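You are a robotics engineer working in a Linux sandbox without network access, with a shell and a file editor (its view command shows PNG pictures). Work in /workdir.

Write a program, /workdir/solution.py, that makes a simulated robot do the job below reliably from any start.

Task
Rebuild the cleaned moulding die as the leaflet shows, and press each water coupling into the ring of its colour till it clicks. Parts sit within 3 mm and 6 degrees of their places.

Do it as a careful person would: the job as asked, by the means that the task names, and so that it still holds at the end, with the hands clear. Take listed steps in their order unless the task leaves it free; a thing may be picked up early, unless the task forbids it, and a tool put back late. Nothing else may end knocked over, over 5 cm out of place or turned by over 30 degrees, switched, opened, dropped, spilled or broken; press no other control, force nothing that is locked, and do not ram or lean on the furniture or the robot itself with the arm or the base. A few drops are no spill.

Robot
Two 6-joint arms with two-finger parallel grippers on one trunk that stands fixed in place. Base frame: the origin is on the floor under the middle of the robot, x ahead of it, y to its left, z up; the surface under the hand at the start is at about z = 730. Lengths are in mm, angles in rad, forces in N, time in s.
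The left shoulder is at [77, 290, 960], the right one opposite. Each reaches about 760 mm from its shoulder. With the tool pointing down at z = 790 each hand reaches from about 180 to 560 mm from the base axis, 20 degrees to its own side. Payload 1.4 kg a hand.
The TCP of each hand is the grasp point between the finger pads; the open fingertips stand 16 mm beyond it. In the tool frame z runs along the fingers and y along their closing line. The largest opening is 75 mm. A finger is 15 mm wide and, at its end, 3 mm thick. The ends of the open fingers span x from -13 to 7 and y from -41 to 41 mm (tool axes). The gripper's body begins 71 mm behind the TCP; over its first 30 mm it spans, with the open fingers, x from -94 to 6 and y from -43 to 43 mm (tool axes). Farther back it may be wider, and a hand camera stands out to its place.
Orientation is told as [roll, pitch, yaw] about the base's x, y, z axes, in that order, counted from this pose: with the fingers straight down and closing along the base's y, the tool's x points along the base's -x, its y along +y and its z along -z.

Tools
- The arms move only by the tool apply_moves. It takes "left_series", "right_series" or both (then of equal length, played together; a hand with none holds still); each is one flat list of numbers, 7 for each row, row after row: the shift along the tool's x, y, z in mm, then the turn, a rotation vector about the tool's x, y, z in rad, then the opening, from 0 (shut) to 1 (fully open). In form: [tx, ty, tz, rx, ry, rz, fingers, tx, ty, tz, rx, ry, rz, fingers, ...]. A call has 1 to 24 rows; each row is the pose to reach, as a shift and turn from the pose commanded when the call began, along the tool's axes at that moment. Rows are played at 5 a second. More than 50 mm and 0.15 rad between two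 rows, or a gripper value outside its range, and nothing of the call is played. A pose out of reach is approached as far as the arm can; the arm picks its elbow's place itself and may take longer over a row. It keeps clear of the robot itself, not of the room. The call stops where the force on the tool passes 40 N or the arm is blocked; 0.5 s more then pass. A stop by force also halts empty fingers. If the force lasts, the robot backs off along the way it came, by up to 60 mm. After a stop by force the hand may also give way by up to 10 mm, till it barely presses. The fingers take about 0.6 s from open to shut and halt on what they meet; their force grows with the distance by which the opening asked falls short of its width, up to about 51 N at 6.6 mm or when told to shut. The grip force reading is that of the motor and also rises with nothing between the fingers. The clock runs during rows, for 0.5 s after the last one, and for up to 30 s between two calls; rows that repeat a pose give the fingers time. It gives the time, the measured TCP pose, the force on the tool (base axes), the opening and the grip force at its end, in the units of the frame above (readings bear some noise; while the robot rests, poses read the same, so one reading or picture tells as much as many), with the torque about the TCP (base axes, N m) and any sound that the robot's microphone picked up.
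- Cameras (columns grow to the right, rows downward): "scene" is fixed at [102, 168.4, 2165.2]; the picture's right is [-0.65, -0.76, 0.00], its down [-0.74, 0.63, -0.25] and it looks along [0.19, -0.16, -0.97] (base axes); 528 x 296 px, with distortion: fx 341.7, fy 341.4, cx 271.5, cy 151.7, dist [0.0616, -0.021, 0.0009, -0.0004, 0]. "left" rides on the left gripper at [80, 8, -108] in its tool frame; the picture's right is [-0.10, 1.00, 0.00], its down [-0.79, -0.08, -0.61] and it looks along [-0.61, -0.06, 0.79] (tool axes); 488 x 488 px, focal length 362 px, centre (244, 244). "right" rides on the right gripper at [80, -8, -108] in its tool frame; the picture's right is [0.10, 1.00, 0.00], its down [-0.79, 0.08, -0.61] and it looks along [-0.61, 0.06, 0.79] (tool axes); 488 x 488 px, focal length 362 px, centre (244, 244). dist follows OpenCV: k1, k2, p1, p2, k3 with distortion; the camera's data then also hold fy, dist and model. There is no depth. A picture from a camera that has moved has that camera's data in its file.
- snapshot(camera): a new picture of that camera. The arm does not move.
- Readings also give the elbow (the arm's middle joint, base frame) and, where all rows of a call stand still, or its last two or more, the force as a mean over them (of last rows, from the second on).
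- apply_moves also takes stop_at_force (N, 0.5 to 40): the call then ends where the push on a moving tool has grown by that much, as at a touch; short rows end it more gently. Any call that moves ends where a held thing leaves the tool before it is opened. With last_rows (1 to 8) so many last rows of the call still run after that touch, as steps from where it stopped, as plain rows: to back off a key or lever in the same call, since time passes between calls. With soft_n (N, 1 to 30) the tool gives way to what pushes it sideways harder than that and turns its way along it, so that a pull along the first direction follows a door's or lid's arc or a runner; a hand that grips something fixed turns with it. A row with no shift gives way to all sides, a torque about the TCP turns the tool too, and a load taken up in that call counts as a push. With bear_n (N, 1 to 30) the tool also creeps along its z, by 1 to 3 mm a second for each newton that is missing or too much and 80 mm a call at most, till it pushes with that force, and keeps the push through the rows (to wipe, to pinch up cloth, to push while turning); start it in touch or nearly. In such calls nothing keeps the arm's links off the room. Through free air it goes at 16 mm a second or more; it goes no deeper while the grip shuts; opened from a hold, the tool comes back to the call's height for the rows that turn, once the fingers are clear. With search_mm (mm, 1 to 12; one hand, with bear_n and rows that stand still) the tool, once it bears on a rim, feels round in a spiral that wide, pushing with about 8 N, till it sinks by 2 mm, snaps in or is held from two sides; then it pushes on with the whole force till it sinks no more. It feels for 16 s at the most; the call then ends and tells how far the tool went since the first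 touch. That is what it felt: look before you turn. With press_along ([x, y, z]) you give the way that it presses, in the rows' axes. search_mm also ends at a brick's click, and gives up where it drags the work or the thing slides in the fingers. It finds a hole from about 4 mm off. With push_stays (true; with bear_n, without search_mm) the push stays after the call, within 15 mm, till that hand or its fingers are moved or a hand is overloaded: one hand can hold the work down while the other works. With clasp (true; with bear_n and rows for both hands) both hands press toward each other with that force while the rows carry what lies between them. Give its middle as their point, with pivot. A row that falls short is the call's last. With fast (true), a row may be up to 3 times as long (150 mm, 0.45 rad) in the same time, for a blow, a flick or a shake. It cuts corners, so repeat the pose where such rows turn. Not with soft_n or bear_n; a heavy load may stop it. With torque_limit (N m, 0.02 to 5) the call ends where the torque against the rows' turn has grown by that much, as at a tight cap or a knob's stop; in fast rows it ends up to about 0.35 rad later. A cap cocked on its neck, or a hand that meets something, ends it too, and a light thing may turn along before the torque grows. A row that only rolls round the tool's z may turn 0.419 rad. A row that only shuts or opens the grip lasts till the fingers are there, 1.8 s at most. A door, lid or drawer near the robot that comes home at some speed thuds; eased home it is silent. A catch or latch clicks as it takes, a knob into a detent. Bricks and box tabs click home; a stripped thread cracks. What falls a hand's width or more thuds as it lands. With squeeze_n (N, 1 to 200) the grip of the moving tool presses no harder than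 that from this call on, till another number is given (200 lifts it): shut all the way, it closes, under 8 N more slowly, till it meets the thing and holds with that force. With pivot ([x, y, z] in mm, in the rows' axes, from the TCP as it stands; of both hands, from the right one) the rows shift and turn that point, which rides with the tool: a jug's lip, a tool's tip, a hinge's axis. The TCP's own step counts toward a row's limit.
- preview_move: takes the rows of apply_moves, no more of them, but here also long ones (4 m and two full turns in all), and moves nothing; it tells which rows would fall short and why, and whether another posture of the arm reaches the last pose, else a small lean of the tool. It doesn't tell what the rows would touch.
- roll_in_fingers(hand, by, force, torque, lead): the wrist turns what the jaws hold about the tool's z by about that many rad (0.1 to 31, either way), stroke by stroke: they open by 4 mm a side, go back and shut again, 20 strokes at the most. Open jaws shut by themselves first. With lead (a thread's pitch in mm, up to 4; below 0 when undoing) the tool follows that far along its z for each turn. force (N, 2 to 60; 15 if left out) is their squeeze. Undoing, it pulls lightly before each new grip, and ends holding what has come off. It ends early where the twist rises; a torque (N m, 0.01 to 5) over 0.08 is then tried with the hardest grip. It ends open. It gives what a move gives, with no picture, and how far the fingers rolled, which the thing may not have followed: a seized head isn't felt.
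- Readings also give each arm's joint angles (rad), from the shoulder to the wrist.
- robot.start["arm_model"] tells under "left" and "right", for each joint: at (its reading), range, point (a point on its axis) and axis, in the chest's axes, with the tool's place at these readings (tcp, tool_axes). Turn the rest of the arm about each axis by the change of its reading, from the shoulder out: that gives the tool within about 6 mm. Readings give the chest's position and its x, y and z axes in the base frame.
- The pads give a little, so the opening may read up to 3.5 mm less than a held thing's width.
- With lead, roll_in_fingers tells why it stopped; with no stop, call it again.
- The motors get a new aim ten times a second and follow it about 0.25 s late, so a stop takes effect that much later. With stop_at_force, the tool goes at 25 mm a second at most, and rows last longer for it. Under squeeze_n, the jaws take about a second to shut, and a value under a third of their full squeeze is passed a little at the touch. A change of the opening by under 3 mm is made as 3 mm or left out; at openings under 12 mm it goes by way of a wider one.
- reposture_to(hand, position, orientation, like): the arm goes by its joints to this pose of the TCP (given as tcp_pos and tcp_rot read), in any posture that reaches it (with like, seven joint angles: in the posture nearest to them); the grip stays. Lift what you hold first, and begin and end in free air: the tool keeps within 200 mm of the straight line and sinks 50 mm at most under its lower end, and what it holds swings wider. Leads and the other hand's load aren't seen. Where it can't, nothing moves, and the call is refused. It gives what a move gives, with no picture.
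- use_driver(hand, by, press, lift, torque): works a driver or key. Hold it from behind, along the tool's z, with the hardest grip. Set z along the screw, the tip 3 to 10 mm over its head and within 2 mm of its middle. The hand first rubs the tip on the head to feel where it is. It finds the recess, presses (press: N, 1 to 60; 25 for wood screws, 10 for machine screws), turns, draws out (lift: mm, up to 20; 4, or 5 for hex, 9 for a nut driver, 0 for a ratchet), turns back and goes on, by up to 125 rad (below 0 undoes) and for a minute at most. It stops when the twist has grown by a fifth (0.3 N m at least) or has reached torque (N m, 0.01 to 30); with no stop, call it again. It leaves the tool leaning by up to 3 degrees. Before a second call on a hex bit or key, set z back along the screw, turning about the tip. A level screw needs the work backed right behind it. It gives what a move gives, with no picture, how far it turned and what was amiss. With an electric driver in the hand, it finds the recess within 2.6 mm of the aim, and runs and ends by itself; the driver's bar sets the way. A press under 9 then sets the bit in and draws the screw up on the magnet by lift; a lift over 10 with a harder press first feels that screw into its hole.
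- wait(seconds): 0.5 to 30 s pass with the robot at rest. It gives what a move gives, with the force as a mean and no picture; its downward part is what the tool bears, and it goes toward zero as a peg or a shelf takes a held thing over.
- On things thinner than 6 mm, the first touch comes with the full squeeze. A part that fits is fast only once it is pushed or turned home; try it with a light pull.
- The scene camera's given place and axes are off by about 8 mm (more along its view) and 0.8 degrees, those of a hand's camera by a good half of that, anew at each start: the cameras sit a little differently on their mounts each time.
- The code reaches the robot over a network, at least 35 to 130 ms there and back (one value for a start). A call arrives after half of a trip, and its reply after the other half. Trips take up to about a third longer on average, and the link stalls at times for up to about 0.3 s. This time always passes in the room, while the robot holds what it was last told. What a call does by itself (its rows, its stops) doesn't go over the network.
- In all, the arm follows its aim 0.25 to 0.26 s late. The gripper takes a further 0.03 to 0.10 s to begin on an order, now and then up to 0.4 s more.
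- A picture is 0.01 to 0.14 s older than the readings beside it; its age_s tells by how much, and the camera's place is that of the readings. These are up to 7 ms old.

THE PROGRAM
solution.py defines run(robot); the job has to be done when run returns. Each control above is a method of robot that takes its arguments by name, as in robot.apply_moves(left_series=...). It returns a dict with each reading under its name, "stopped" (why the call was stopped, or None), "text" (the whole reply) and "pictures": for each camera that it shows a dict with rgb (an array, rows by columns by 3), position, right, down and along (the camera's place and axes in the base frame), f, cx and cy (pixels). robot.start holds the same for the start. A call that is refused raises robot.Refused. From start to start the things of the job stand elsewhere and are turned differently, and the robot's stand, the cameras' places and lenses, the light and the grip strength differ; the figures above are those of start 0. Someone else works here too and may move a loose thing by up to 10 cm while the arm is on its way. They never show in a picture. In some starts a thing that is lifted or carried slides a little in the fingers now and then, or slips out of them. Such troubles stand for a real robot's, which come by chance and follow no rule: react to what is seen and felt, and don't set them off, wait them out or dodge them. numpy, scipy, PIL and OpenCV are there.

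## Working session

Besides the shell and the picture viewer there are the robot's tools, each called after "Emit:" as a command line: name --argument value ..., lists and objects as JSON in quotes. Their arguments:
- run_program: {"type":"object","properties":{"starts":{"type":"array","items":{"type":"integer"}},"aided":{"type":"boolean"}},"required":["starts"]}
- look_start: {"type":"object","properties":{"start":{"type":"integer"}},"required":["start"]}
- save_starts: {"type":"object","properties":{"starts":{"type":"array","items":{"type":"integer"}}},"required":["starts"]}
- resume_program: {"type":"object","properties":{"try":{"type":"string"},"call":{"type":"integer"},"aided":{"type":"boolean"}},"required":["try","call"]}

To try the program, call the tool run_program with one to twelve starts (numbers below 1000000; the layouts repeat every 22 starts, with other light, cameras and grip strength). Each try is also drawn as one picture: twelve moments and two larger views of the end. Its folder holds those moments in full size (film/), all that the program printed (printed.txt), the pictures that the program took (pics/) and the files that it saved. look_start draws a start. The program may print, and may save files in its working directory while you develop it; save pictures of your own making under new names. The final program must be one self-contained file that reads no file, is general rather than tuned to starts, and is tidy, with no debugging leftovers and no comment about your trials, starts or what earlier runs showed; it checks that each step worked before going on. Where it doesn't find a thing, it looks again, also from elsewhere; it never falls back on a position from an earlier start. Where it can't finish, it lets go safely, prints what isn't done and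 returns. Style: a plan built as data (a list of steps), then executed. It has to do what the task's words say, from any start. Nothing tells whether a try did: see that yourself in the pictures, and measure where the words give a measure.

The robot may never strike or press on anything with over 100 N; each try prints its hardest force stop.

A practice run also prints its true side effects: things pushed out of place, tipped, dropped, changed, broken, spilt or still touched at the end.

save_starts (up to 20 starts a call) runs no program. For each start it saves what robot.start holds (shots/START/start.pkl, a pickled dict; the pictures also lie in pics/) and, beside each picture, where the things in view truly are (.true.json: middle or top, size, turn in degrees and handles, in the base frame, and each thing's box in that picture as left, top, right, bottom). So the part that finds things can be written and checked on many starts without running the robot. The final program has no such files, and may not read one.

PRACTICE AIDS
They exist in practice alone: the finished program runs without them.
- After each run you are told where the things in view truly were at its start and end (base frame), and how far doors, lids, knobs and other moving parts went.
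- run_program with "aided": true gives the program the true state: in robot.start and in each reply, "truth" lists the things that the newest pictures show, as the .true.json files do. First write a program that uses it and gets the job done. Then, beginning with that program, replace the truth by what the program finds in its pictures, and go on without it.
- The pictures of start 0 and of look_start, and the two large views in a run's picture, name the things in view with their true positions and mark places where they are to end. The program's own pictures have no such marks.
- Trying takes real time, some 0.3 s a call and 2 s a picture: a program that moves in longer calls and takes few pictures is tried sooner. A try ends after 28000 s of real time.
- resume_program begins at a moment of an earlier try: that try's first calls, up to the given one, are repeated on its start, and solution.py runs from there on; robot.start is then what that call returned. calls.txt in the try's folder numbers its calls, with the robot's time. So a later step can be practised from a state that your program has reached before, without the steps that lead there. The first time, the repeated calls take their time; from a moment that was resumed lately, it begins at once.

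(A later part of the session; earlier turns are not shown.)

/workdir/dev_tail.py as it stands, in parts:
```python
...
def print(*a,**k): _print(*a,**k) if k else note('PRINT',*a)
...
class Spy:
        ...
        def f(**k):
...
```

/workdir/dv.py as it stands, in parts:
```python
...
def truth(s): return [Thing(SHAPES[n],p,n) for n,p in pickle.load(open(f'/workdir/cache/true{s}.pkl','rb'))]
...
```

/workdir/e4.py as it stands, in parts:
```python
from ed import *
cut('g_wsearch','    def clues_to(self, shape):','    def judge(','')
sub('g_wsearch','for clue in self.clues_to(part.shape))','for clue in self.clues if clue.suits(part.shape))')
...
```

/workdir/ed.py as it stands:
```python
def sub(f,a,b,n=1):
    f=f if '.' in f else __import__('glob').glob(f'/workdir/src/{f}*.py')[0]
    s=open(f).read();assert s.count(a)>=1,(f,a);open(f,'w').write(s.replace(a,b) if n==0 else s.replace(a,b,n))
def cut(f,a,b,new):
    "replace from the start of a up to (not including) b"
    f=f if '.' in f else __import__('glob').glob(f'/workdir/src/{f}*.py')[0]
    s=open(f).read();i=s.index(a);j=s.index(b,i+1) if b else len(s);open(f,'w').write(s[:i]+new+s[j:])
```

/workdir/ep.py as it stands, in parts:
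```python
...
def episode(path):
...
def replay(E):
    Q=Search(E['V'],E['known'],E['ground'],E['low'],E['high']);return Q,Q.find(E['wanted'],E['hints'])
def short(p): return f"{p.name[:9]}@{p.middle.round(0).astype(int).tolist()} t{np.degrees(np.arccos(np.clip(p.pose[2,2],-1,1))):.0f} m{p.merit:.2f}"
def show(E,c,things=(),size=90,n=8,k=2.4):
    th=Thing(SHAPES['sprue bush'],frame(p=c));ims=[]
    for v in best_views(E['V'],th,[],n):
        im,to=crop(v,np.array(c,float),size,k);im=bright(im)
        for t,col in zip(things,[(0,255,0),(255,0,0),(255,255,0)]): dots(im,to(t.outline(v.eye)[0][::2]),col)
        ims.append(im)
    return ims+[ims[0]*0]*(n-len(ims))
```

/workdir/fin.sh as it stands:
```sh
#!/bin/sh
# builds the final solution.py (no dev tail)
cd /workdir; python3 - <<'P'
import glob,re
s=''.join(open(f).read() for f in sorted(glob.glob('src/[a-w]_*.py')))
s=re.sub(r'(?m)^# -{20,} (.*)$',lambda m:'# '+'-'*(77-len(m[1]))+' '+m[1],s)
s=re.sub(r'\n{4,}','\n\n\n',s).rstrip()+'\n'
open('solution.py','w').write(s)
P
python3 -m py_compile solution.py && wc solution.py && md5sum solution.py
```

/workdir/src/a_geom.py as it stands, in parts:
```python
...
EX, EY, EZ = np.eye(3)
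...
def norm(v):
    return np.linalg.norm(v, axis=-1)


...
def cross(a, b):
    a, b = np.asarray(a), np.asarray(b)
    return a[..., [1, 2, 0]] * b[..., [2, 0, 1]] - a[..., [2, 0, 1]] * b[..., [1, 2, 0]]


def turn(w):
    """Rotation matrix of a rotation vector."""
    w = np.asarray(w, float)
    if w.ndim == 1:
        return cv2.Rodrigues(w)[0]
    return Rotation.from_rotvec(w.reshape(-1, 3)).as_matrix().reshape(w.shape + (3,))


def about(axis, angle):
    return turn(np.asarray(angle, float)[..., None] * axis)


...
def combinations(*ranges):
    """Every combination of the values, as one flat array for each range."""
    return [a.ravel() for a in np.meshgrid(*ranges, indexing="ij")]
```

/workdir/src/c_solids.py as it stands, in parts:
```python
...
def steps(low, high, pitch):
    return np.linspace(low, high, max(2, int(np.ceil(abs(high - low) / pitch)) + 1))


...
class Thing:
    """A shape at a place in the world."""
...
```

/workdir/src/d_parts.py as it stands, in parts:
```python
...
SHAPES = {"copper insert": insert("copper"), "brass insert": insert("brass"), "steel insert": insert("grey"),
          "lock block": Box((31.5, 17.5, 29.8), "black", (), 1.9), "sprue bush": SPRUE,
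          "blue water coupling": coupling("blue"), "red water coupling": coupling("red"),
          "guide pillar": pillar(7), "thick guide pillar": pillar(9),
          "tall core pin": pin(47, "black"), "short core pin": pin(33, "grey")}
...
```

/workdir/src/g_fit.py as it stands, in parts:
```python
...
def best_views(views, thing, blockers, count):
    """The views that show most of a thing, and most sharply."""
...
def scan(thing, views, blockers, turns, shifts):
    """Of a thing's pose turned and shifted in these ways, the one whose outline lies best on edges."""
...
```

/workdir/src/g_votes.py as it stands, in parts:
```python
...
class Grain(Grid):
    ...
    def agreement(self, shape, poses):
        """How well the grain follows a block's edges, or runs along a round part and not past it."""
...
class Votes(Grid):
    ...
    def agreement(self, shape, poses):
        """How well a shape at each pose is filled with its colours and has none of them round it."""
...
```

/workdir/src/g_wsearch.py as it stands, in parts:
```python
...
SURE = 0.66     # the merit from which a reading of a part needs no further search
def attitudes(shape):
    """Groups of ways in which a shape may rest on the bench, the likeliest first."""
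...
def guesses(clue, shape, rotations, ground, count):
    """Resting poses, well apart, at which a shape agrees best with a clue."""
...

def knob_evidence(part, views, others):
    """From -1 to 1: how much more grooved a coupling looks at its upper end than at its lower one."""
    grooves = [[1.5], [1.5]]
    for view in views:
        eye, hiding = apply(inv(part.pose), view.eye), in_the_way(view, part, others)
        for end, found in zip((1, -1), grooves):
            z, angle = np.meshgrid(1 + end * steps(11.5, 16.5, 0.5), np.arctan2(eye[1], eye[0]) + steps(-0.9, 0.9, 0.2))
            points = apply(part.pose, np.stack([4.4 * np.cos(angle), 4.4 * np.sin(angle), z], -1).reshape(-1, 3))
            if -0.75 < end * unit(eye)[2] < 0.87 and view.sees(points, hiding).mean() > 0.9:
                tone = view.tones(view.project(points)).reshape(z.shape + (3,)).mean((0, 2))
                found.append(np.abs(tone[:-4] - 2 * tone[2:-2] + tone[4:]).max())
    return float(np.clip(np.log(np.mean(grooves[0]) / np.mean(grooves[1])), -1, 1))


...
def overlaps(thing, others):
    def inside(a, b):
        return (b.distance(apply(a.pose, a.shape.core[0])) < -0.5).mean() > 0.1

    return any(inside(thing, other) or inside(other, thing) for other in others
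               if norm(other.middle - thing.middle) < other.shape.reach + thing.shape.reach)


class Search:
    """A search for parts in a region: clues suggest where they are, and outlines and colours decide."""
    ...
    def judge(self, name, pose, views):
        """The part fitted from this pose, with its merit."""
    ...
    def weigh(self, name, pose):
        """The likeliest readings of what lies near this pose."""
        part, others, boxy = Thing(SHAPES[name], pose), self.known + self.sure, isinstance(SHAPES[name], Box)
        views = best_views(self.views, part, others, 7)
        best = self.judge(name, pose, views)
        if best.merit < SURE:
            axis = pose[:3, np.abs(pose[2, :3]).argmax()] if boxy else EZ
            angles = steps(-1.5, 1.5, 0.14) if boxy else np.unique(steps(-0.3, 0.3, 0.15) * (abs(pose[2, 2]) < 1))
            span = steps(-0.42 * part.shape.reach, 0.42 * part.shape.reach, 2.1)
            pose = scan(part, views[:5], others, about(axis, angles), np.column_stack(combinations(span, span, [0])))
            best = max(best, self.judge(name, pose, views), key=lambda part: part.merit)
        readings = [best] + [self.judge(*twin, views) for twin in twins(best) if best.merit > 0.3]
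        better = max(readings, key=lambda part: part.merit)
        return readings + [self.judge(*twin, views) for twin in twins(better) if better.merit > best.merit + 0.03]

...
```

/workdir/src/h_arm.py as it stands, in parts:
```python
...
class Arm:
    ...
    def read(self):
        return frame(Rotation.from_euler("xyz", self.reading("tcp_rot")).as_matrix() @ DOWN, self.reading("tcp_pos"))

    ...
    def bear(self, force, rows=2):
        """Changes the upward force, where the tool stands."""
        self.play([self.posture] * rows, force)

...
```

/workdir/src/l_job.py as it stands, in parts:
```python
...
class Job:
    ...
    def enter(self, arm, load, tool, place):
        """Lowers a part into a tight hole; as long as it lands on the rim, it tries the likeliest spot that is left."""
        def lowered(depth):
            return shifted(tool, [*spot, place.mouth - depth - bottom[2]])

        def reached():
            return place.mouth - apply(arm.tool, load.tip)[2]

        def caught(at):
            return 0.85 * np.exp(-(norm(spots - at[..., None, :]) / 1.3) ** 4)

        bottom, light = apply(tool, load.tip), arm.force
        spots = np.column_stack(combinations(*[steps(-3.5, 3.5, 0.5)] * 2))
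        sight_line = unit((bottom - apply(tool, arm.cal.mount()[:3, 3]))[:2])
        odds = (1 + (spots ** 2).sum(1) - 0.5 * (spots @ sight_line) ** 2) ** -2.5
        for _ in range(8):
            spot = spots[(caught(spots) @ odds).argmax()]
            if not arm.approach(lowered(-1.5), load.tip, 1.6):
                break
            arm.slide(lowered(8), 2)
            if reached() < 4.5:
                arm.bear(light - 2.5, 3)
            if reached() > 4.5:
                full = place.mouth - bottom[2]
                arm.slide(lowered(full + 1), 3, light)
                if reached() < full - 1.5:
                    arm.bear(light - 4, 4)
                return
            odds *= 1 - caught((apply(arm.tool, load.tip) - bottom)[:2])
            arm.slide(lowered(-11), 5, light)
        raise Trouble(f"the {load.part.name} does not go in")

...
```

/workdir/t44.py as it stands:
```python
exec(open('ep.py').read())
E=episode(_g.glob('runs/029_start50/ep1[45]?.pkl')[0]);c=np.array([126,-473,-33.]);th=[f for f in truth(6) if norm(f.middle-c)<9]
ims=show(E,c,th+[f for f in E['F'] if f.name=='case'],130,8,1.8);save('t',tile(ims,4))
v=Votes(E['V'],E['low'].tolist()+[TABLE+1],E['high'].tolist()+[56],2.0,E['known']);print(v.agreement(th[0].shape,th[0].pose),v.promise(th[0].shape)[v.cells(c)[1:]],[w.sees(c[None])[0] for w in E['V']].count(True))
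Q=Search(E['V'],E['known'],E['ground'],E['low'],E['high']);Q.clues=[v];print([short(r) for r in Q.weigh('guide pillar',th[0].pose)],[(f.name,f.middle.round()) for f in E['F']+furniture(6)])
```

View /workdir/v/t.png

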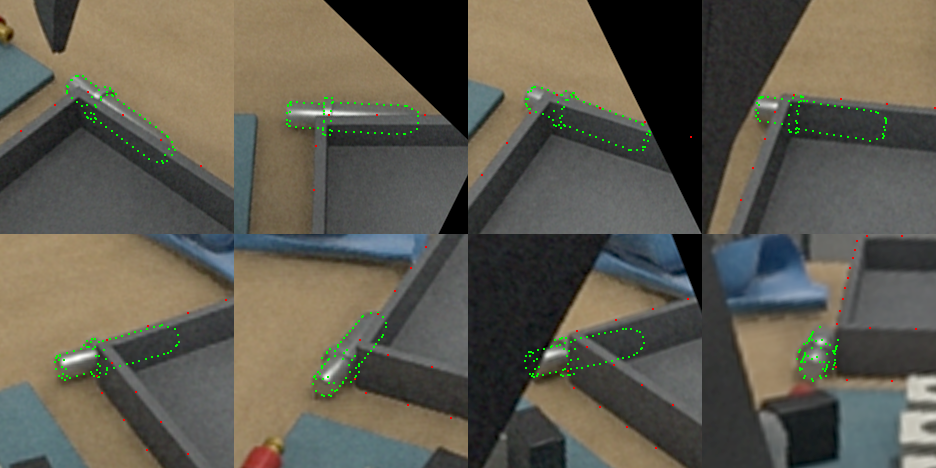

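```bash
cd /workdir && ulimit -v 2500000; export OMP_NUM_THREADS=1; cat > t45.py <<'E'
exec(open('ep.py').read())
E=episode(_g.glob('runs/029_start50/ep1[45]?.pkl')[0]);c=np.array([126,-473,-33.])
_w=Search.weigh
def w(s,name,pose):
    r=_w(s,name,pose)
    if name=='guide pillar': print(len(s.clues),pose[:3,3].round(),pose[:3,2].round(2),round(float(s.clues[-1].agreement(SHAPES[name],pose)),2),'->',short(max(r,key=lambda p:p.merit)))
    return r
Search.weigh=w
Q,F=replay(E);sh=SHAPES['guide pillar'];print([f.pose[:3,2].round(2) for f in truth(6) if norm(f.middle-c)<9])
for g in guesses(Q.clues[0],sh,attitudes(sh)[1],Q.narrowed,60): print(g[:3,3].round(),g[:3,2].round(2),round(float(Q.clues[0].agreement(sh,g)),2),overlaps(Thing(sh,g),Q.sure))
E
python3 t45.py | head -90
```

```text
1 [110. -48.   1.] [0. 0. 1.] 0.48 -> guide pil@[111, -47, 1] t0 m0.94
1 [ 122. -180.    1.] [0. 0. 1.] 0.46 -> guide pil@[122, -180, 1] t0 m1.00
1 [   4. -304.    1.] [0. 0. 1.] 0.33 -> thick gui@[9, -304, 1] t0 m0.88
1 [  8. 402.   1.] [0. 0. 1.] 0.25 -> guide pil@[10, 404, 1] t0 m0.25
1 [110. 318.   1.] [0. 0. 1.] 0.18 -> guide pil@[113, 322, 1] t0 m0.26
1 [-220.  340.   -7.] [0. 0. 1.] 0.17 -> guide pil@[-223, 340, -7] t0 m0.11
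1 [100. 178.   1.] [0. 0. 1.] 0.16 -> guide pil@[103, 178, 1] t0 m0.23
1 [ 128. -446.  -30.] [0. 1. 0.] 0.24 -> guide pil@[128, -445, -30] t83 m0.41
1 [24. 84.  8.] [0. 1. 0.] 0.22 -> guide pil@[25, 84, 8] t83 m0.09
1 [-78.  88.  10.] [0. 1. 0.] 0.22 -> guide pil@[-73, 91, 3] t89 m0.07
1 [-44. 118.   8.] [1. 0. 0.] 0.22 -> guide pil@[-44, 119, 6] t87 m0.15
1 [ 120. -444.   -7.] [-0.28  0.09  0.96] 0.18 -> guide pil@[119, -447, -8] t22 m0.33
1 [-220.  338.   -7.] [-0.   -0.3   0.96] 0.18 -> guide pil@[-204, 353, -8] t23 m0.10
1 [-220. -354.   -7.] [0.   0.3  0.96] 0.16 -> guide pil@[-220, -356, -4] t19 m0.17
1 [-226. -272.   -7.] [-0.24  0.17  0.96] 0.15 -> guide pil@[-226, -270, -9] t17 m-0.11
1 [14. 94. 16.] [-0.3  -0.92  0.27] 0.22 -> guide pil@[13, 94, 17] t72 m0.18
1 [ 124. -452.  -26.] [ 0.29 -0.9  -0.32] 0.22 -> guide pil@[123, -453, -29] t108 m0.34
1 [ 32. -82.  17.] [-0.   -0.95 -0.32] 0.17 -> guide pil@[34, -81, 17] t108 m0.14
1 [-56. 114.  16.] [-0.96  0.    0.27] 0.16 -> guide pil@[-55, 115, 14] t78 m0.14
1 [ 116. -446.  -12.] [-0.64  0.    0.76] 0.22 -> guide pil@[114, -447, -11] t40 m0.32
1 [-2. 78. 24.] [-0.68 -0.49  0.54] 0.19 -> guide pil@[-2, 79, 24] t59 m0.16
1 [-56.  98.  29.] [-0.2  -0.61  0.76] 0.18 -> guide pil@[-54, 100, 26] t42 m0.09
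1 [ 32. -64.  24.] [-0.84  0.    0.54] 0.17 -> guide pil@[32, -65, 25] t55 m0.33
1 [-222.  336.   -7.] [ 0.  0. -1.] 0.16 -> guide pil@[-223, 347, -7] t180 m0.09
1 [-218. -360.   -7.] [ 0.  0. -1.] 0.15 -> guide pil@[-219, -360, -9] t180 m0.11
2 [ 66. 390.   1.] [0. 0. 1.] 0.07 -> guide pil@[64, 388, 3] t0 m0.09
2 [ 110. -182.    1.] [0. 0. 1.] 0.07 -> guide pil@[122, -180, 1] t0 m1.01
2 [-116.  236.  -25.] [0.95 0.31 0.  ] 0.25 -> guide pil@[-115, 233, -25] t93 m0.14
2 [-40. 252. -25.] [-0. -1.  0.] 0.24 -> guide pil@[-34, 251, -31] t90 m0.12
2 [-42. 280. -25.] [0. 1. 0.] 0.23 -> guide pil@[-43, 280, -23] t93 m0.10
2 [-40. 310. -25.] [0. 1. 0.] 0.22 -> guide pil@[-39, 312, -20] t94 m0.08
2 [ 70. 390.   1.] [-0.   -0.3   0.96] 0.09 -> guide pil@[72, 388, 1] t17 m0.00
2 [  24. -366.    1.] [0.17 0.24 0.96] 0.08 -> guide pil@[25, -365, 1] t16 m0.21
2 [110. 358. -18.] [-0.9  -0.29 -0.32] 0.24 -> guide pil@[108, 361, -18] t108 m0.00
2 [-44. 250. -19.] [-0.3   0.92  0.27] 0.23 -> guide pil@[-30, 254, -23] t88 m0.15
2 [-44. 276. -19.] [0.   0.96 0.27] 0.19 -> guide pil@[-45, 280, -17] t70 m0.14
2 [-42. 302. -19.] [0.   0.96 0.27] 0.18 -> guide pil@[-30, 304, -23] t87 m0.07
2 [-46. 242. -11.] [-0.26  0.8   0.54] 0.16 -> guide pil@[-36, 252, -17] t61 m0.06
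2 [-120.  188.  -11.] [0.84 0.   0.54] 0.15 -> guide pil@[-117, 188, -10] t56 m0.06
2 [-128.  228.  -11.] [0.8  0.26 0.54] 0.15 -> guide pil@[-127, 227, -10] t56 m0.09
2 [-48. 282. -11.] [0.   0.84 0.54] 0.14 -> guide pil@[-46, 281, -11] t58 m0.12
2 [110. 174.   1.] [ 0.  0. -1.] 0.08 -> guide pil@[113, 175, 1] t180 m0.11
2 [ 66. 390.   1.] [ 0.  0. -1.] 0.08 -> guide pil@[65, 389, 3] t180 m0.04
2 [ 110. -182.    1.] [ 0.  0. -1.] 0.07 -> guide pil@[122, -180, 1] t0 m1.01
[array([-0.02, -1.  , -0.06])]
[ 128. -446.  -30.] [0. 1. 0.] 0.24 False
[24. 84.  8.] [0. 1. 0.] 0.22 False
[-78.  88.  10.] [0. 1. 0.] 0.22 False
[-44. 118.   8.] [1. 0. 0.] 0.22 False
[110. -48.   7.] [ 0.95 -0.31  0.  ] 0.2 True
[-226.  -32.  -33.] [-0. -1.  0.] 0.19 False
[-226.   32.  -33.] [0. 1. 0.] 0.19 False
[ 0. 88. 10.] [-0.95 -0.31  0.  ] 0.18 False
[ 38. -88.  10.] [-0.59 -0.81  0.  ] 0.17 False
[ 22. 106.   8.] [0.81 0.59 0.  ] 0.17 False
[-226.    0.  -33.] [0. 1. 0.] 0.17 False
[-22. 120.  10.] [-1.  0.  0.] 0.16 False
[-68. 120.   8.] [1. 0. 0.] 0.16 False
[-196.  412.  -27.] [ 0.31 -0.95  0.  ] 0.16 True
[-226.  -54.  -33.] [0. 1. 0.] 0.15 False
[62. 78. 10.] [0. 1. 0.] 0.15 False
[-224.  230.  -33.] [-0. -1.  0.] 0.15 False
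[   0. -306.  -14.] [-0.95 -0.31  0.  ] 0.15 True
[-224.  198.  -33.] [0. 1. 0.] 0.14 False
[ 32. -66.  10.] [ 0.31 -0.95  0.  ] 0.14 False
[-224.  262.  -33.] [-0. -1.  0.] 0.13 False
[-158.  416.  -25.] [0. 1. 0.] 0.13 True
[-226.  136.  -33.] [0. 1. 0.] 0.13 False
[-226.  -78.  -33.] [-0. -1.  0.] 0.13 False
[-52.  96.  10.] [-0.81 -0.59  0.  ] 0.13 False
[-224.  174.  -33.] [0. 1. 0.] 0.12 False
[ 42. 116.   8.] [-1.  0.  0.] 0.12 False
[-220.   54.  -28.] [-1.  0.  0.] 0.11 False
[-22.  90.  10.] [-1.  0.  0.] 0.11 False
[-200.  434.  -32.] [-0.31  0.95  0.  ] 0.11 True
[-192.  390.  -25.] [-0.31  0.95  0.  ] 0.11 True
[ 56. -72.  10.] [0.81 0.59 0.  ] 0.11 False
[-178.  430.  -28.] [-0.81  0.59  0.  ] 0.1 True
[114. 320. -25.] [0.31 0.95 0.  ] 0.1 True
[-214. -270.  -33.] [0.31 0.95 0.  ] 0.09 False
[ 136. -184.  -25.] [ 0.81 -0.59  0.  ] 0.09 True
```

```bash
cd /workdir && ulimit -v 2500000; export OMP_NUM_THREADS=1; cat > e5.py <<'E'
from ed import *
cut('g_wsearch','''        part, others, boxy = Thing''','''        readings = [best] +''','''        part, others = Thing(SHAPES[name], pose), self.known + self.sure
        views = best_views(self.views, part, others, 7)
        best = self.judge(name, pose, views)
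        for turns, shifts in nearby(part.shape, pose):
            if best.merit < SURE:
                trial = self.judge(name, scan(part, views[:5], others, turns, shifts), views)
                best = max(best, trial, key=lambda part: part.merit)
''')
sub('g_wsearch','''def knob_evidence(''','''def nearby(shape, pose):
    """Sets of turns and shifts that may lead from a rough guess to the truth; of a lying part only an end may show."""
    span = steps(-0.42 * shape.reach, 0.42 * shape.reach, 2.1)
    shifts, axis = np.column_stack(combinations(span, span, [0])), pose[:3, 2]
    if isinstance(shape, Box):
        return [(about(pose[:3, np.abs(pose[2, :3]).argmax()], steps(-1.5, 1.5, 0.14)), shifts)]
    turns = about(EZ, steps(-0.3, 0.3, 0.15) if abs(axis[2]) < 1 else [0])
    along, across = combinations(steps(-shape.reach, shape.reach, 2.1), steps(-6, 6, 2))
    lengthwise = along[:, None] * axis + across[:, None] * cross(EZ, axis)
    either_way = [(turns, lengthwise), (turn(np.pi * EZ) @ turns, lengthwise)]
    return [(turns, shifts)] + either_way * int(abs(axis[2]) < 0.1)


def knob_evidence(''')
sub('l_job','''        for _ in range(8):
            spot =''','''        for attempt in range(8):
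            spot =''')
sub('l_job','''                    arm.bear(light - 4, 4)
                return
''','''                    arm.bear(light - 4, 4)
                if place.click or attempt > 2 or reached() > min(9.5, full - 3):
                    return
''')
sub('l_job','"""Lowers a part into a tight hole; as long as it lands on the rim, it tries the likeliest spot that is left."""','"""Lowers a part into a tight hole; while it lands on the rim or sticks, it tries the likeliest spot left."""')
E
python3 e5.py; python3 unused.py; python3 t45.py | head -12
```

```text
unused ['run', 'score']
  local scan {'score'}
  always passed parts without
undefined set()
2428 lines; >120: 0 max 120
1 [110. -48.   1.] [0. 0. 1.] 0.48 -> guide pil@[111, -47, 1] t0 m0.94
1 [ 122. -180.    1.] [0. 0. 1.] 0.46 -> guide pil@[122, -180, 1] t0 m1.00
1 [   4. -304.    1.] [0. 0. 1.] 0.33 -> thick gui@[9, -304, 1] t0 m0.88
1 [  8. 402.   1.] [0. 0. 1.] 0.25 -> guide pil@[10, 404, 1] t0 m0.25
1 [110. 318.   1.] [0. 0. 1.] 0.18 -> guide pil@[113, 322, 1] t0 m0.26
1 [-220.  340.   -7.] [0. 0. 1.] 0.17 -> guide pil@[-223, 340, -7] t0 m0.11
1 [100. 178.   1.] [0. 0. 1.] 0.16 -> guide pil@[103, 178, 1] t0 m0.23
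1 [ 128. -446.  -30.] [0. 1. 0.] 0.24 -> guide pil@[127, -473, -33] t92 m0.61
1 [24. 84.  8.] [0. 1. 0.] 0.22 -> guide pil@[26, 75, 6] t92 m0.10
1 [-78.  88.  10.] [0. 1. 0.] 0.22 -> guide pil@[-74, 90, 5] t94 m0.14
1 [-44. 118.   8.] [1. 0. 0.] 0.22 -> guide pil@[-44, 119, 6] t87 m0.15
1 [ 120. -444.   -7.] [-0.28  0.09  0.96] 0.18 -> guide pil@[119, -447, -8] t22 m0.33
```

```bash
cd /workdir && ulimit -v 2500000; export OMP_NUM_THREADS=1; (timeout 570 python3 t41.py 0/2 > o1.txt 2>&1 & timeout 570 python3 t41.py 1/2 > o2.txt 2>&1; wait); cat o1.txt o2.txt | sort | awk 'NF>4 || $2!=20' | cut -c1-330; cat o1.txt o2.txt | wc -l
```

```text
026_start28 20 2 29s weak guide pil@[127, -474, -33] t91 m0.59
026_start32 20 2 54s TILT short cor@[-212, 371, -37] t81 m0.57 true 90 TILT guide pil@[90, -444, -8] t43 m0.50 true 51 rival 0.01 short cor@[96, -432, -25] t115 m0.52
029_start50 20 2 31s weak guide pil@[127, -473, -33] t92 m0.61 rival -0.12 thick gui@[125, -473, -35] t93 m0.49
029_start54 20 2 64s weak short cor@[-211, 370, -37] t90 m0.61 weak guide pil@[93, -444, -9] t53 m0.60 false short cor@[94, -425, -27] t24 m0.55 rival -0.12 short cor@[97, -432, -26] t108 m0.48
32
```

```bash
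cd /workdir && ./fin.sh && cp -r src old/src_030 && cp solution.py old/final_030.py && grep -n "open(\|pickle\|truth\|import " solution.py; sed -n 1,24p solution.py; tail -16 solution.py
```

```text
  2425  14795 119341 solution.py
918e055106047d9e6e8b6800f304baff  solution.py
10:import contextlib
11:import functools
12:import itertools
13:import re
14:from collections import Counter
15:from dataclasses import dataclass
17:import cv2
18:import numpy as np
19:from scipy.optimize import least_squares
20:from scipy.spatial.transform import Rotation
1176:    """Sets of turns and shifts that may lead from a rough guess to the truth; of a lying part only an end may show."""
"""Rebuilds the moulding die as its leaflet shows, and presses the water couplings home.

Both arms are first calibrated against pictures of the die, and the hand cameras find all the parts.
Then the steps of PLAN are carried out in their order. A part is looked at closely before it is gripped,
in the fingers above its hole, and again once it is let go. One that cannot go to its hole in a single
grip is set down on the way and gripped anew; one that has been moved or has slipped is sought again.

Lengths are in mm, angles in rad and forces in N.
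"""
import contextlib
import functools
import itertools
import re
from collections import Counter
from dataclasses import dataclass

import cv2
import numpy as np
from scipy.optimize import least_squares
from scipy.spatial.transform import Rotation

# --------------------------------------------------------------------- geometry
# Frames are 4 x 4 matrices; most helpers also take stacks of them.

        return False


def run(robot):
    job, to_do = Job(robot), list(PLAN)
    try:
        job.survey()
        while to_do and job.fit(to_do[0]):
            to_do.pop(0)
    except (Trouble, robot.Refused) as trouble:
        print(trouble)
    job.park()
    for step in to_do:
        print(f"not done: the {step.name} at ({step.x}, {step.y}) on the die")
    if not to_do:
        print("done: every part was seen in its place, and every coupling has clicked")
```

Emit:
run_program --starts '[20,21,57,58,59,60,61,62]' --aided false

```text
start 20: the program ran to its end; ended at 2211 s after 1461 calls; force stops 0; side effects: none; picture: runs/030_start20/film.png
truly, at the start (base frame, mm): copper insert middle [528.0, 366.0, 753.0], turned -29.0 degrees; short core pin middle [533.0, 297.0, 754.0], turned -143.0 degrees; tall core pin middle [524.0, 266.0, 761.0], turned 83.0 degrees; steel insert middle [250.0, 429.0, 753.0], turned -73.0 degrees; short core pin middle [546.0, 421.0, 754.0], turned 65.0 degrees; tall core pin middle [540.0, 232.0, 761.0], turned -63.0 degrees; brass insert middle [472.0, 195.0, 753.0], turned 127.0 degrees; short core pin middle [421.0, 403.0, 754.0], turned 56.0 degrees; tall core pin middle [554.0, 165.0, 761.0], turned -62.0 degrees; thick guide pillar middle [451.0, -252.0, 774.0], turned -89.0 degrees; guide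 pillar middle [593.0, 18.0, 766.0], turned 98.0 degrees; guide pillar middle [614.0, -287.0, 766.0], turned 84.0 degrees; guide pillar middle [522.0, -367.0, 774.0], turned 145.0 degrees; lock block middle [617.0, -207.0, 745.0], turned 113.0 degrees; lock block middle [473.0, -391.0, 753.0], turned 57.0 degrees; sprue bush middle [466.0, -149.0, 753.0], turned 87.0 degrees
truly, at the end (base frame, mm): copper insert middle [428.0, 80.0, 772.0], turned -90.0 degrees; short core pin middle [416.0, 20.0, 788.0], turned -180.0 degrees; tall core pin middle [439.0, -39.0, 795.0], turned 7.0 degrees; steel insert middle [428.0, 20.0, 772.0], turned -90.0 degrees; tall core pin middle [440.0, 20.0, 795.0], turned -47.0 degrees; brass insert middle [428.0, -40.0, 772.0], turned 90.0 degrees; short core pin middle [415.0, -40.0, 788.0], turned 19.0 degrees; tall core pin middle [440.0, 80.0, 795.0], turned -40.0 degrees; thick guide pillar middle [372.0, 128.0, 789.0], turned -67.0 degrees; guide pillar middle [484.0, 128.0, 789.0], turned 150.0 degrees; guide pillar middle [372.0, -88.0, 789.0], turned 85.0 degrees; guide pillar middle [484.0, -88.0, 789.0], turned -177.0 degrees; lock block middle [428.0, -88.0, 774.0], turned 90.0 degrees; lock block middle [427.0, 129.0, 774.0], turned 90.0 degrees; sprue bush middle [374.0, 20.0, 770.0], turned 95.0 degrees; red water coupling middle [486.0, 40.0, 780.0], turned 66.0 degrees
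the red water coupling does not go in
done: every part was seen in its place, and every coupling has clicked

start 21: the program ran to its end; ended at 2342 s after 1555 calls; force stops 0; side effects: none; picture: runs/030_start21/film.png
truly, at the start (base frame, mm): copper insert middle [493.0, 151.0, 753.0], turned -94.0 degrees; short core pin middle [615.0, 179.0, 746.0], turned 149.0 degrees; tall core pin middle [424.0, 219.0, 761.0], turned -80.0 degrees; steel insert middle [332.0, 383.0, 753.0], turned 171.0 degrees; short core pin middle [430.0, 361.0, 754.0], turned -32.0 degrees; brass insert middle [498.0, 398.0, 751.0], turned -81.0 degrees; short core pin middle [575.0, 242.0, 754.0], turned -137.0 degrees; tall core pin middle [392.0, 383.0, 761.0], turned 85.0 degrees; thick guide pillar middle [599.0, -280.0, 774.0], turned -30.0 degrees; guide pillar middle [656.0, -217.0, 766.0], turned -154.0 degrees; guide pillar middle [602.0, -90.0, 774.0], turned 54.0 degrees; guide pillar middle [605.0, -447.0, 774.0], turned -33.0 degrees; lock block middle [478.0, -194.0, 753.0], turned -147.0 degrees; lock block middle [373.0, -380.0, 753.0], turned -90.0 degrees; sprue bush middle [583.0, -365.0, 753.0], turned 92.0 degrees; blue water coupling middle [576.0, -216.0, 747.0], turned 63.0 degrees
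truly, at the end (base frame, mm): copper insert middle [478.0, 30.0, 772.0], turned -90.0 degrees; short core pin middle [465.0, 30.0, 788.0], turned 97.0 degrees; steel insert middle [478.0, -29.0, 772.0], turned 90.0 degrees; tall core pin middle [489.0, 31.0, 795.0], turned -99.0 degrees; brass insert middle [478.0, -89.0, 772.0], turned 90.0 degrees; thick guide pillar middle [422.0, 78.0, 789.0], turned 7.0 degrees; guide pillar middle [422.0, -138.0, 789.0], turned 169.0 degrees; guide pillar middle [534.0, -138.0, 789.0], turned 84.0 degrees; guide pillar middle [534.0, 79.0, 789.0], turned 22.0 degrees; lock block middle [478.0, -138.0, 774.0], turned -89.0 degrees; lock block middle [478.0, 78.0, 774.0], turned -90.0 degrees; sprue bush middle [424.0, -30.0, 770.0], turned 175.0 degrees; red water coupling middle [536.0, -10.0, 780.0], turned -143.0 degrees; blue water coupling middle [536.0, 30.0, 780.0], turned -173.0 degrees; lens case middle [441.0, -597.0, 745.0], turned -90.0 degrees
done: every part was seen in its place, and every coupling has clicked

start 57: the program ran to its end; ended at 2312 s after 1519 calls; force stops 0; side effects: none; picture: runs/030_start57/film.png
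truly, at the start (base frame, mm): copper insert middle [532.0, 314.0, 753.0], turned -99.0 degrees; short core pin middle [545.0, 220.0, 754.0], turned -163.0 degrees; steel insert middle [328.0, 440.0, 753.0], turned -90.0 degrees; short core pin middle [554.0, 482.0, 754.0], turned 100.0 degrees; tall core pin middle [399.0, 460.0, 761.0], turned -149.0 degrees; brass insert middle [451.0, 495.0, 752.0], turned 52.0 degrees; thick guide pillar middle [450.0, -242.0, 774.0], turned 127.0 degrees; guide pillar middle [583.0, -216.0, 766.0], turned -119.0 degrees; guide pillar middle [584.0, -71.0, 766.0], turned -139.0 degrees; guide pillar middle [484.0, -324.0, 774.0], turned -165.0 degrees; lock block middle [323.0, -220.0, 753.0], turned -90.0 degrees; lock block middle [323.0, -280.0, 753.0], turned -90.0 degrees; sprue bush middle [564.0, -18.0, 745.0], turned -47.0 degrees; blue water coupling middle [518.0, -83.0, 746.0], turned -8.0 degrees; red water coupling middle [547.0, -147.0, 747.0], turned -163.0 degrees; red water coupling middle [424.0, -340.0, 747.0], turned 121.0 degrees
truly, at the end (base frame, mm): copper insert middle [428.0, 130.0, 772.0], turned -90.0 degrees; steel insert middle [428.0, 70.0, 772.0], turned 90.0 degrees; short core pin middle [416.0, 130.0, 788.0], turned 100.0 degrees; brass insert middle [428.0, 10.0, 772.0], turned -90.0 degrees; tall core pin middle [440.0, 130.0, 795.0], turned -20.0 degrees; thick guide pillar middle [372.0, 178.0, 789.0], turned -136.0 degrees; guide pillar middle [484.0, -38.0, 789.0], turned -88.0 degrees; guide pillar middle [372.0, -38.0, 789.0], turned -72.0 degrees; guide pillar middle [484.0, 178.0, 789.0], turned -38.0 degrees; lock block middle [427.0, 178.0, 774.0], turned -90.0 degrees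; lock block middle [428.0, -37.0, 774.0], turned -90.0 degrees; sprue bush middle [374.0, 70.0, 770.0], turned -54.0 degrees; blue water coupling middle [486.0, 130.0, 780.0], turned -53.0 degrees; lens case middle [391.0, -497.0, 745.0], turned -90.0 degrees
done: every part was seen in its place, and every coupling has clicked

start 58: the program ran to its end; ended at 3273 s after 2158 calls; force stops 0; side effects: none; picture: runs/030_start58/film.png
truly, at the start (base frame, mm): copper insert middle [328.0, 280.0, 753.0], turned -90.0 degrees; short core pin middle [534.0, 464.0, 754.0], turned -177.0 degrees; tall core pin middle [555.0, 293.0, 761.0], turned -164.0 degrees; steel insert middle [537.0, 369.0, 753.0], turned -110.0 degrees; short core pin middle [566.0, 449.0, 746.0], turned 35.0 degrees; tall core pin middle [496.0, 469.0, 761.0], turned -32.0 degrees; brass insert middle [431.0, 482.0, 753.0], turned 149.0 degrees; short core pin middle [486.0, 259.0, 754.0], turned -147.0 degrees; tall core pin middle [538.0, 213.0, 761.0], turned -177.0 degrees; thick guide pillar middle [615.0, -162.0, 766.0], turned -127.0 degrees; guide pillar middle [621.0, 17.0, 740.0], turned 90.0 degrees; guide pillar middle [552.0, 72.0, 774.0], turned 73.0 degrees; guide pillar middle [482.0, -339.0, 774.0], turned -96.0 degrees; lock block middle [589.0, -184.0, 746.0], turned 81.0 degrees; lock block middle [365.0, -360.0, 745.0], turned 90.0 degrees; sprue bush middle [445.0, -213.0, 753.0], turned 84.0 degrees
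truly, at the end (base frame, mm): guide pillar middle [372.0, -38.0, 789.0], turned -70.0 degrees; sprue bush middle [374.0, 71.0, 770.0], turned 84.0 degrees; lens case middle [391.0, -497.0, 745.0], turned -90.0 degrees; lens cloth middle [693.0, -512.0, 750.0], its own corners [[783.0, -482.0, 731.0], [700.0, -530.0, 730.0], [557.0, -524.0, 731.0], [682.0, -476.0, 761.0]], 16% lying open
the lock block does not go in
the lock block does not go in
the lock block does not go in
the left hand is empty
the blue water coupling does not go in
the blue water coupling does not go in
done: every part was seen in its place, and every coupling has clicked

start 59: the program ran to its end; ended at 2436 s after 1675 calls; force stops 0; side effects: none; picture: runs/030_start59/film.png
truly, at the start (base frame, mm): copper insert middle [378.0, 180.0, 753.0], turned -90.0 degrees; steel insert middle [482.0, 397.0, 752.0], turned -49.0 degrees; tall core pin middle [572.0, 308.0, 744.0], turned -93.0 degrees; brass insert middle [513.0, 137.0, 753.0], turned 99.0 degrees; short core pin middle [560.0, 227.0, 754.0], turned 33.0 degrees; tall core pin middle [573.0, 194.0, 761.0], turned 36.0 degrees; thick guide pillar middle [538.0, -340.0, 775.0], turned -90.0 degrees; guide pillar middle [553.0, -193.0, 774.0], turned -116.0 degrees; guide pillar middle [593.0, -244.0, 774.0], turned 110.0 degrees; guide pillar middle [547.0, -440.0, 774.0], turned 148.0 degrees; lock block middle [493.0, -191.0, 753.0], turned 110.0 degrees; lock block middle [492.0, -433.0, 753.0], turned -10.0 degrees; sprue bush middle [603.0, -352.0, 753.0], turned -36.0 degrees; blue water coupling middle [504.0, -285.0, 746.0], turned 36.0 degrees; red water coupling middle [605.0, -309.0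, 747.0], turned -7.0 degrees; red water coupling middle [458.0, -390.0, 758.0], turned -90.0 degrees
truly, at the end (base frame, mm): copper insert middle [478.0, 30.0, 772.0], turned -90.0 degrees; short core pin middle [466.0, 30.0, 788.0], turned -157.0 degrees; steel insert middle [478.0, -30.0, 772.0], turned -90.0 degrees; tall core pin middle [490.0, 29.0, 795.0], turned -103.0 degrees; brass insert middle [478.0, -90.0, 772.0], turned 90.0 degrees; thick guide pillar middle [422.0, 78.0, 789.0], turned -30.0 degrees; guide pillar middle [534.0, 78.0, 789.0], turned -42.0 degrees; guide pillar middle [422.0, -138.0, 789.0], turned 155.0 degrees; guide pillar middle [534.0, -138.0, 789.0], turned 178.0 degrees; lock block middle [478.0, -138.0, 774.0], turned 90.0 degrees; lock block middle [478.0, 78.0, 774.0], turned 90.0 degrees; sprue bush middle [424.0, -30.0, 770.0], turned 47.0 degrees; blue water coupling middle [536.0, 30.0, 780.0], turned 138.0 degrees; red water coupling middle [536.0, -50.0, 780.0], turned -131.0 degrees; red water coupling middle [536.0, -10.0, 780.0], turned -75.0 degrees; blue water coupling middle [536.0, -90.0, 780.0], turned 149.0 degrees
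the short core pin does not go in
done: every part was seen in its place, and every coupling has clicked

start 60: the program ran to its end; ended at 2797 s after 1802 calls; force stops 0; side effects: none; picture: runs/030_start60/film.png
truly, at the start (base frame, mm): copper insert middle [328.0, 330.0, 753.0], turned -90.0 degrees; short core pin middle [515.0, 309.0, 754.0], turned -24.0 degrees; tall core pin middle [517.0, 344.0, 761.0], turned 58.0 degrees; steel insert middle [381.0, 529.0, 753.0], turned -117.0 degrees; short core pin middle [514.0, 484.0, 754.0], turned -69.0 degrees; tall core pin middle [546.0, 209.0, 761.0], turned 12.0 degrees; brass insert middle [328.0, 410.0, 753.0], turned -90.0 degrees; thick guide pillar middle [582.0, -52.0, 766.0], turned -79.0 degrees; guide pillar middle [529.0, -110.0, 774.0], turned -43.0 degrees; guide pillar middle [454.0, -163.0, 774.0], turned 174.0 degrees; guide pillar middle [526.0, -216.0, 774.0], turned 171.0 degrees; lock block middle [323.0, -170.0, 753.0], turned -90.0 degrees; lock block middle [323.0, -230.0, 753.0], turned -90.0 degrees; sprue bush middle [501.0, -47.0, 753.0], turned 131.0 degrees; blue water coupling middle [622.0, -171.0, 739.0], turned -4.0 degrees; red water coupling middle [421.0, -59.0, 746.0], turned 36.0 degrees
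truly, at the end (base frame, mm): copper insert middle [428.0, 180.0, 772.0], turned -90.0 degrees; steel insert middle [428.0, 120.0, 772.0], turned 90.0 degrees; tall core pin middle [440.0, 180.0, 795.0], turned -48.0 degrees; brass insert middle [428.0, 60.0, 772.0], turned 90.0 degrees; thick guide pillar middle [372.0, 228.0, 789.0], turned -54.0 degrees; guide pillar middle [484.0, 228.0, 789.0], turned 2.0 degrees; guide pillar middle [484.0, 12.0, 789.0], turned -18.0 degrees; guide pillar middle [372.0, 12.0, 789.0], turned 170.0 degrees; lock block middle [428.0, 228.0, 774.0], turned 90.0 degrees; lock block middle [428.0, 12.0, 774.0], turned -90.0 degrees; sprue bush middle [374.0, 120.0, 770.0], turned 169.0 degrees; blue water coupling middle [486.0, 60.0, 780.0], turned -107.0 degrees; red water coupling middle [486.0, 100.0, 780.0], turned 35.0 degrees; red water coupling middle [486.0, 140.0, 780.0], turned 68.0 degrees; blue water coupling middle [486.0, 180.0, 780.0], turned 175.0 degrees; lens case middle [391.0, -447.0, 745.0], turned -90.0 degrees
the red water coupling does not go in
right arm: stopped in row 10 (right hand): the held thing left the tool
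right arm: stopped in row 5 (right hand): the held thing left the tool
done: every part was seen in its place, and every coupling has clicked

start 61: the program ran to its end; ended at 2601 s after 1705 calls; force stops 0; side effects: none; picture: runs/030_start61/film.png
truly, at the start (base frame, mm): copper insert middle [328.0, 130.0, 753.0], turned -90.0 degrees; short core pin middle [553.0, 164.0, 754.0], turned -90.0 degrees; tall core pin middle [515.0, 174.0, 761.0], turned 56.0 degrees; steel insert middle [512.0, 314.0, 753.0], turned -31.0 degrees; tall core pin middle [542.0, 86.0, 761.0], turned 149.0 degrees; brass insert middle [328.0, 210.0, 753.0], turned -90.0 degrees; short core pin middle [578.0, 31.0, 736.0], turned -91.0 degrees; tall core pin middle [287.0, 334.0, 761.0], turned 62.0 degrees; thick guide pillar middle [594.0, -284.0, 766.0], turned 155.0 degrees; guide pillar middle [542.0, -93.0, 774.0], turned -128.0 degrees; guide pillar middle [597.0, -148.0, 766.0], turned -60.0 degrees; guide pillar middle [621.0, -438.0, 740.0], turned 106.0 degrees; lock block middle [323.0, -370.0, 753.0], turned -90.0 degrees; lock block middle [457.0, -452.0, 753.0], turned 163.0 degrees; sprue bush middle [486.0, -388.0, 756.0], turned 87.0 degrees; blue water coupling middle [449.0, -238.0, 747.0], turned 25.0 degrees
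truly, at the end (base frame, mm): copper insert middle [428.0, -20.0, 772.0], turned -90.0 degrees; tall core pin middle [440.0, -140.0, 795.0], turned 86.0 degrees; steel insert middle [428.0, -80.0, 772.0], turned -90.0 degrees; short core pin middle [416.0, -140.0, 788.0], turned -140.0 degrees; brass insert middle [428.0, -140.0, 772.0], turned -90.0 degrees; thick guide pillar middle [372.0, 28.0, 789.0], turned -160.0 degrees; guide pillar middle [484.0, 28.0, 789.0], turned -113.0 degrees; guide pillar middle [484.0, -188.0, 789.0], turned -97.0 degrees; guide pillar middle [372.0, -188.0, 789.0], turned 71.0 degrees; lock block middle [428.0, 28.0, 774.0], turned -90.0 degrees; lock block middle [428.0, -188.0, 774.0], turned -90.0 degrees; sprue bush middle [374.0, -80.0, 770.0], turned 95.0 degrees; red water coupling middle [486.0, -100.0, 780.0], turned -104.0 degrees; blue water coupling middle [486.0, -140.0, 780.0], turned -62.0 degrees; lens case middle [391.0, -647.0, 745.0], turned -90.0 degrees
left arm: stopped in row 5 (left hand): the held thing left the tool
there is no place for the short core pin as it is held
there is no place for the short core pin as it is held
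there is no place for the short core pin as it is held
there is no place for the short core pin as it is held
done: every part was seen in its place, and every coupling has clicked

start 62: the program ran to its end; ended at 2613 s after 1710 calls; force stops 0; side effects: none; picture: runs/030_start62/film.png
truly, at the start (base frame, mm): copper insert middle [570.0, 122.0, 751.0], turned -139.0 degrees; short core pin middle [527.0, 348.0, 754.0], turned -108.0 degrees; tall core pin middle [443.0, 134.0, 761.0], turned 175.0 degrees; steel insert middle [291.0, 372.0, 753.0], turned -78.0 degrees; short core pin middle [498.0, 384.0, 754.0], turned -108.0 degrees; tall core pin middle [476.0, 130.0, 761.0], turned -149.0 degrees; brass insert middle [328.0, 260.0, 753.0], turned -90.0 degrees; short core pin middle [465.0, 182.0, 755.0], turned -19.0 degrees; tall core pin middle [381.0, 362.0, 761.0], turned -74.0 degrees; thick guide pillar middle [521.0, -353.0, 774.0], turned -170.0 degrees; guide pillar middle [520.0, -207.0, 774.0], turned 123.0 degrees; guide pillar middle [428.0, -203.0, 774.0], turned 18.0 degrees; guide pillar middle [551.0, -459.0, 766.0], turned 100.0 degrees; lock block middle [323.0, -320.0, 753.0], turned -90.0 degrees; lock block middle [450.0, -446.0, 753.0], turned 3.0 degrees; sprue bush middle [539.0, -87.0, 753.0], turned -118.0 degrees
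truly, at the end (base frame, mm): copper insert middle [428.0, 30.0, 772.0], turned -90.0 degrees; steel insert middle [428.0, -30.0, 772.0], turned 90.0 degrees; short core pin middle [416.0, -89.0, 788.0], turned -151.0 degrees; brass insert middle [428.0, -89.0, 772.0], turned -90.0 degrees; tall core pin middle [440.0, -90.0, 795.0], turned 38.0 degrees; thick guide pillar middle [372.0, 78.0, 789.0], turned -115.0 degrees; guide pillar middle [484.0, -138.0, 789.0], turned 131.0 degrees; guide pillar middle [484.0, 78.0, 789.0], turned 3.0 degrees; guide pillar middle [372.0, -138.0, 789.0], turned -169.0 degrees; lock block middle [428.0, -138.0, 774.0], turned -90.0 degrees; lock block middle [428.0, 78.0, 774.0], turned 90.0 degrees; sprue bush middle [374.0, -30.0, 770.0], turned -149.0 degrees; blue water coupling middle [486.0, -90.0, 780.0], turned 68.0 degrees; lens case middle [391.0, -597.0, 745.0], turned -90.0 degrees
the red water coupling does not go in
the red water coupling does not go in
done: every part was seen in its place, and every coupling has clicked
```

```bash
cd /workdir; ls runs/030_start58 runs/030_start58/film; ls runs/030_start58/pics | tail -4; python3 -c "
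from PIL import Image;print(Image.open('runs/030_start58/film.png').size)"; grep -c . runs/030_start58/calls.txt; tail -5 runs/030_start58/calls.txt | cut -c1-200
```

```text
runs/030_start58:
calls.txt
film
film.png
pics
printed.txt
solution.py

runs/030_start58/film:
00_0s.png
01_78s.png
02_164s.png
03_269s.png
04_513s.png
05_796s.png
06_1098s.png
07_1502s.png
08_2053s.png
09_2401s.png
10_2808s.png
11_3273s.png
987_right.json
987_right.png
991_right.json
991_right.png
(1280, 1000)
2158
2154 3266.4 s snapshot
2155 3266.7 s preview_move
2156 3267.4 s apply_moves
2157 3270.6 s apply_moves
2158 3273.2 s apply_moves
```

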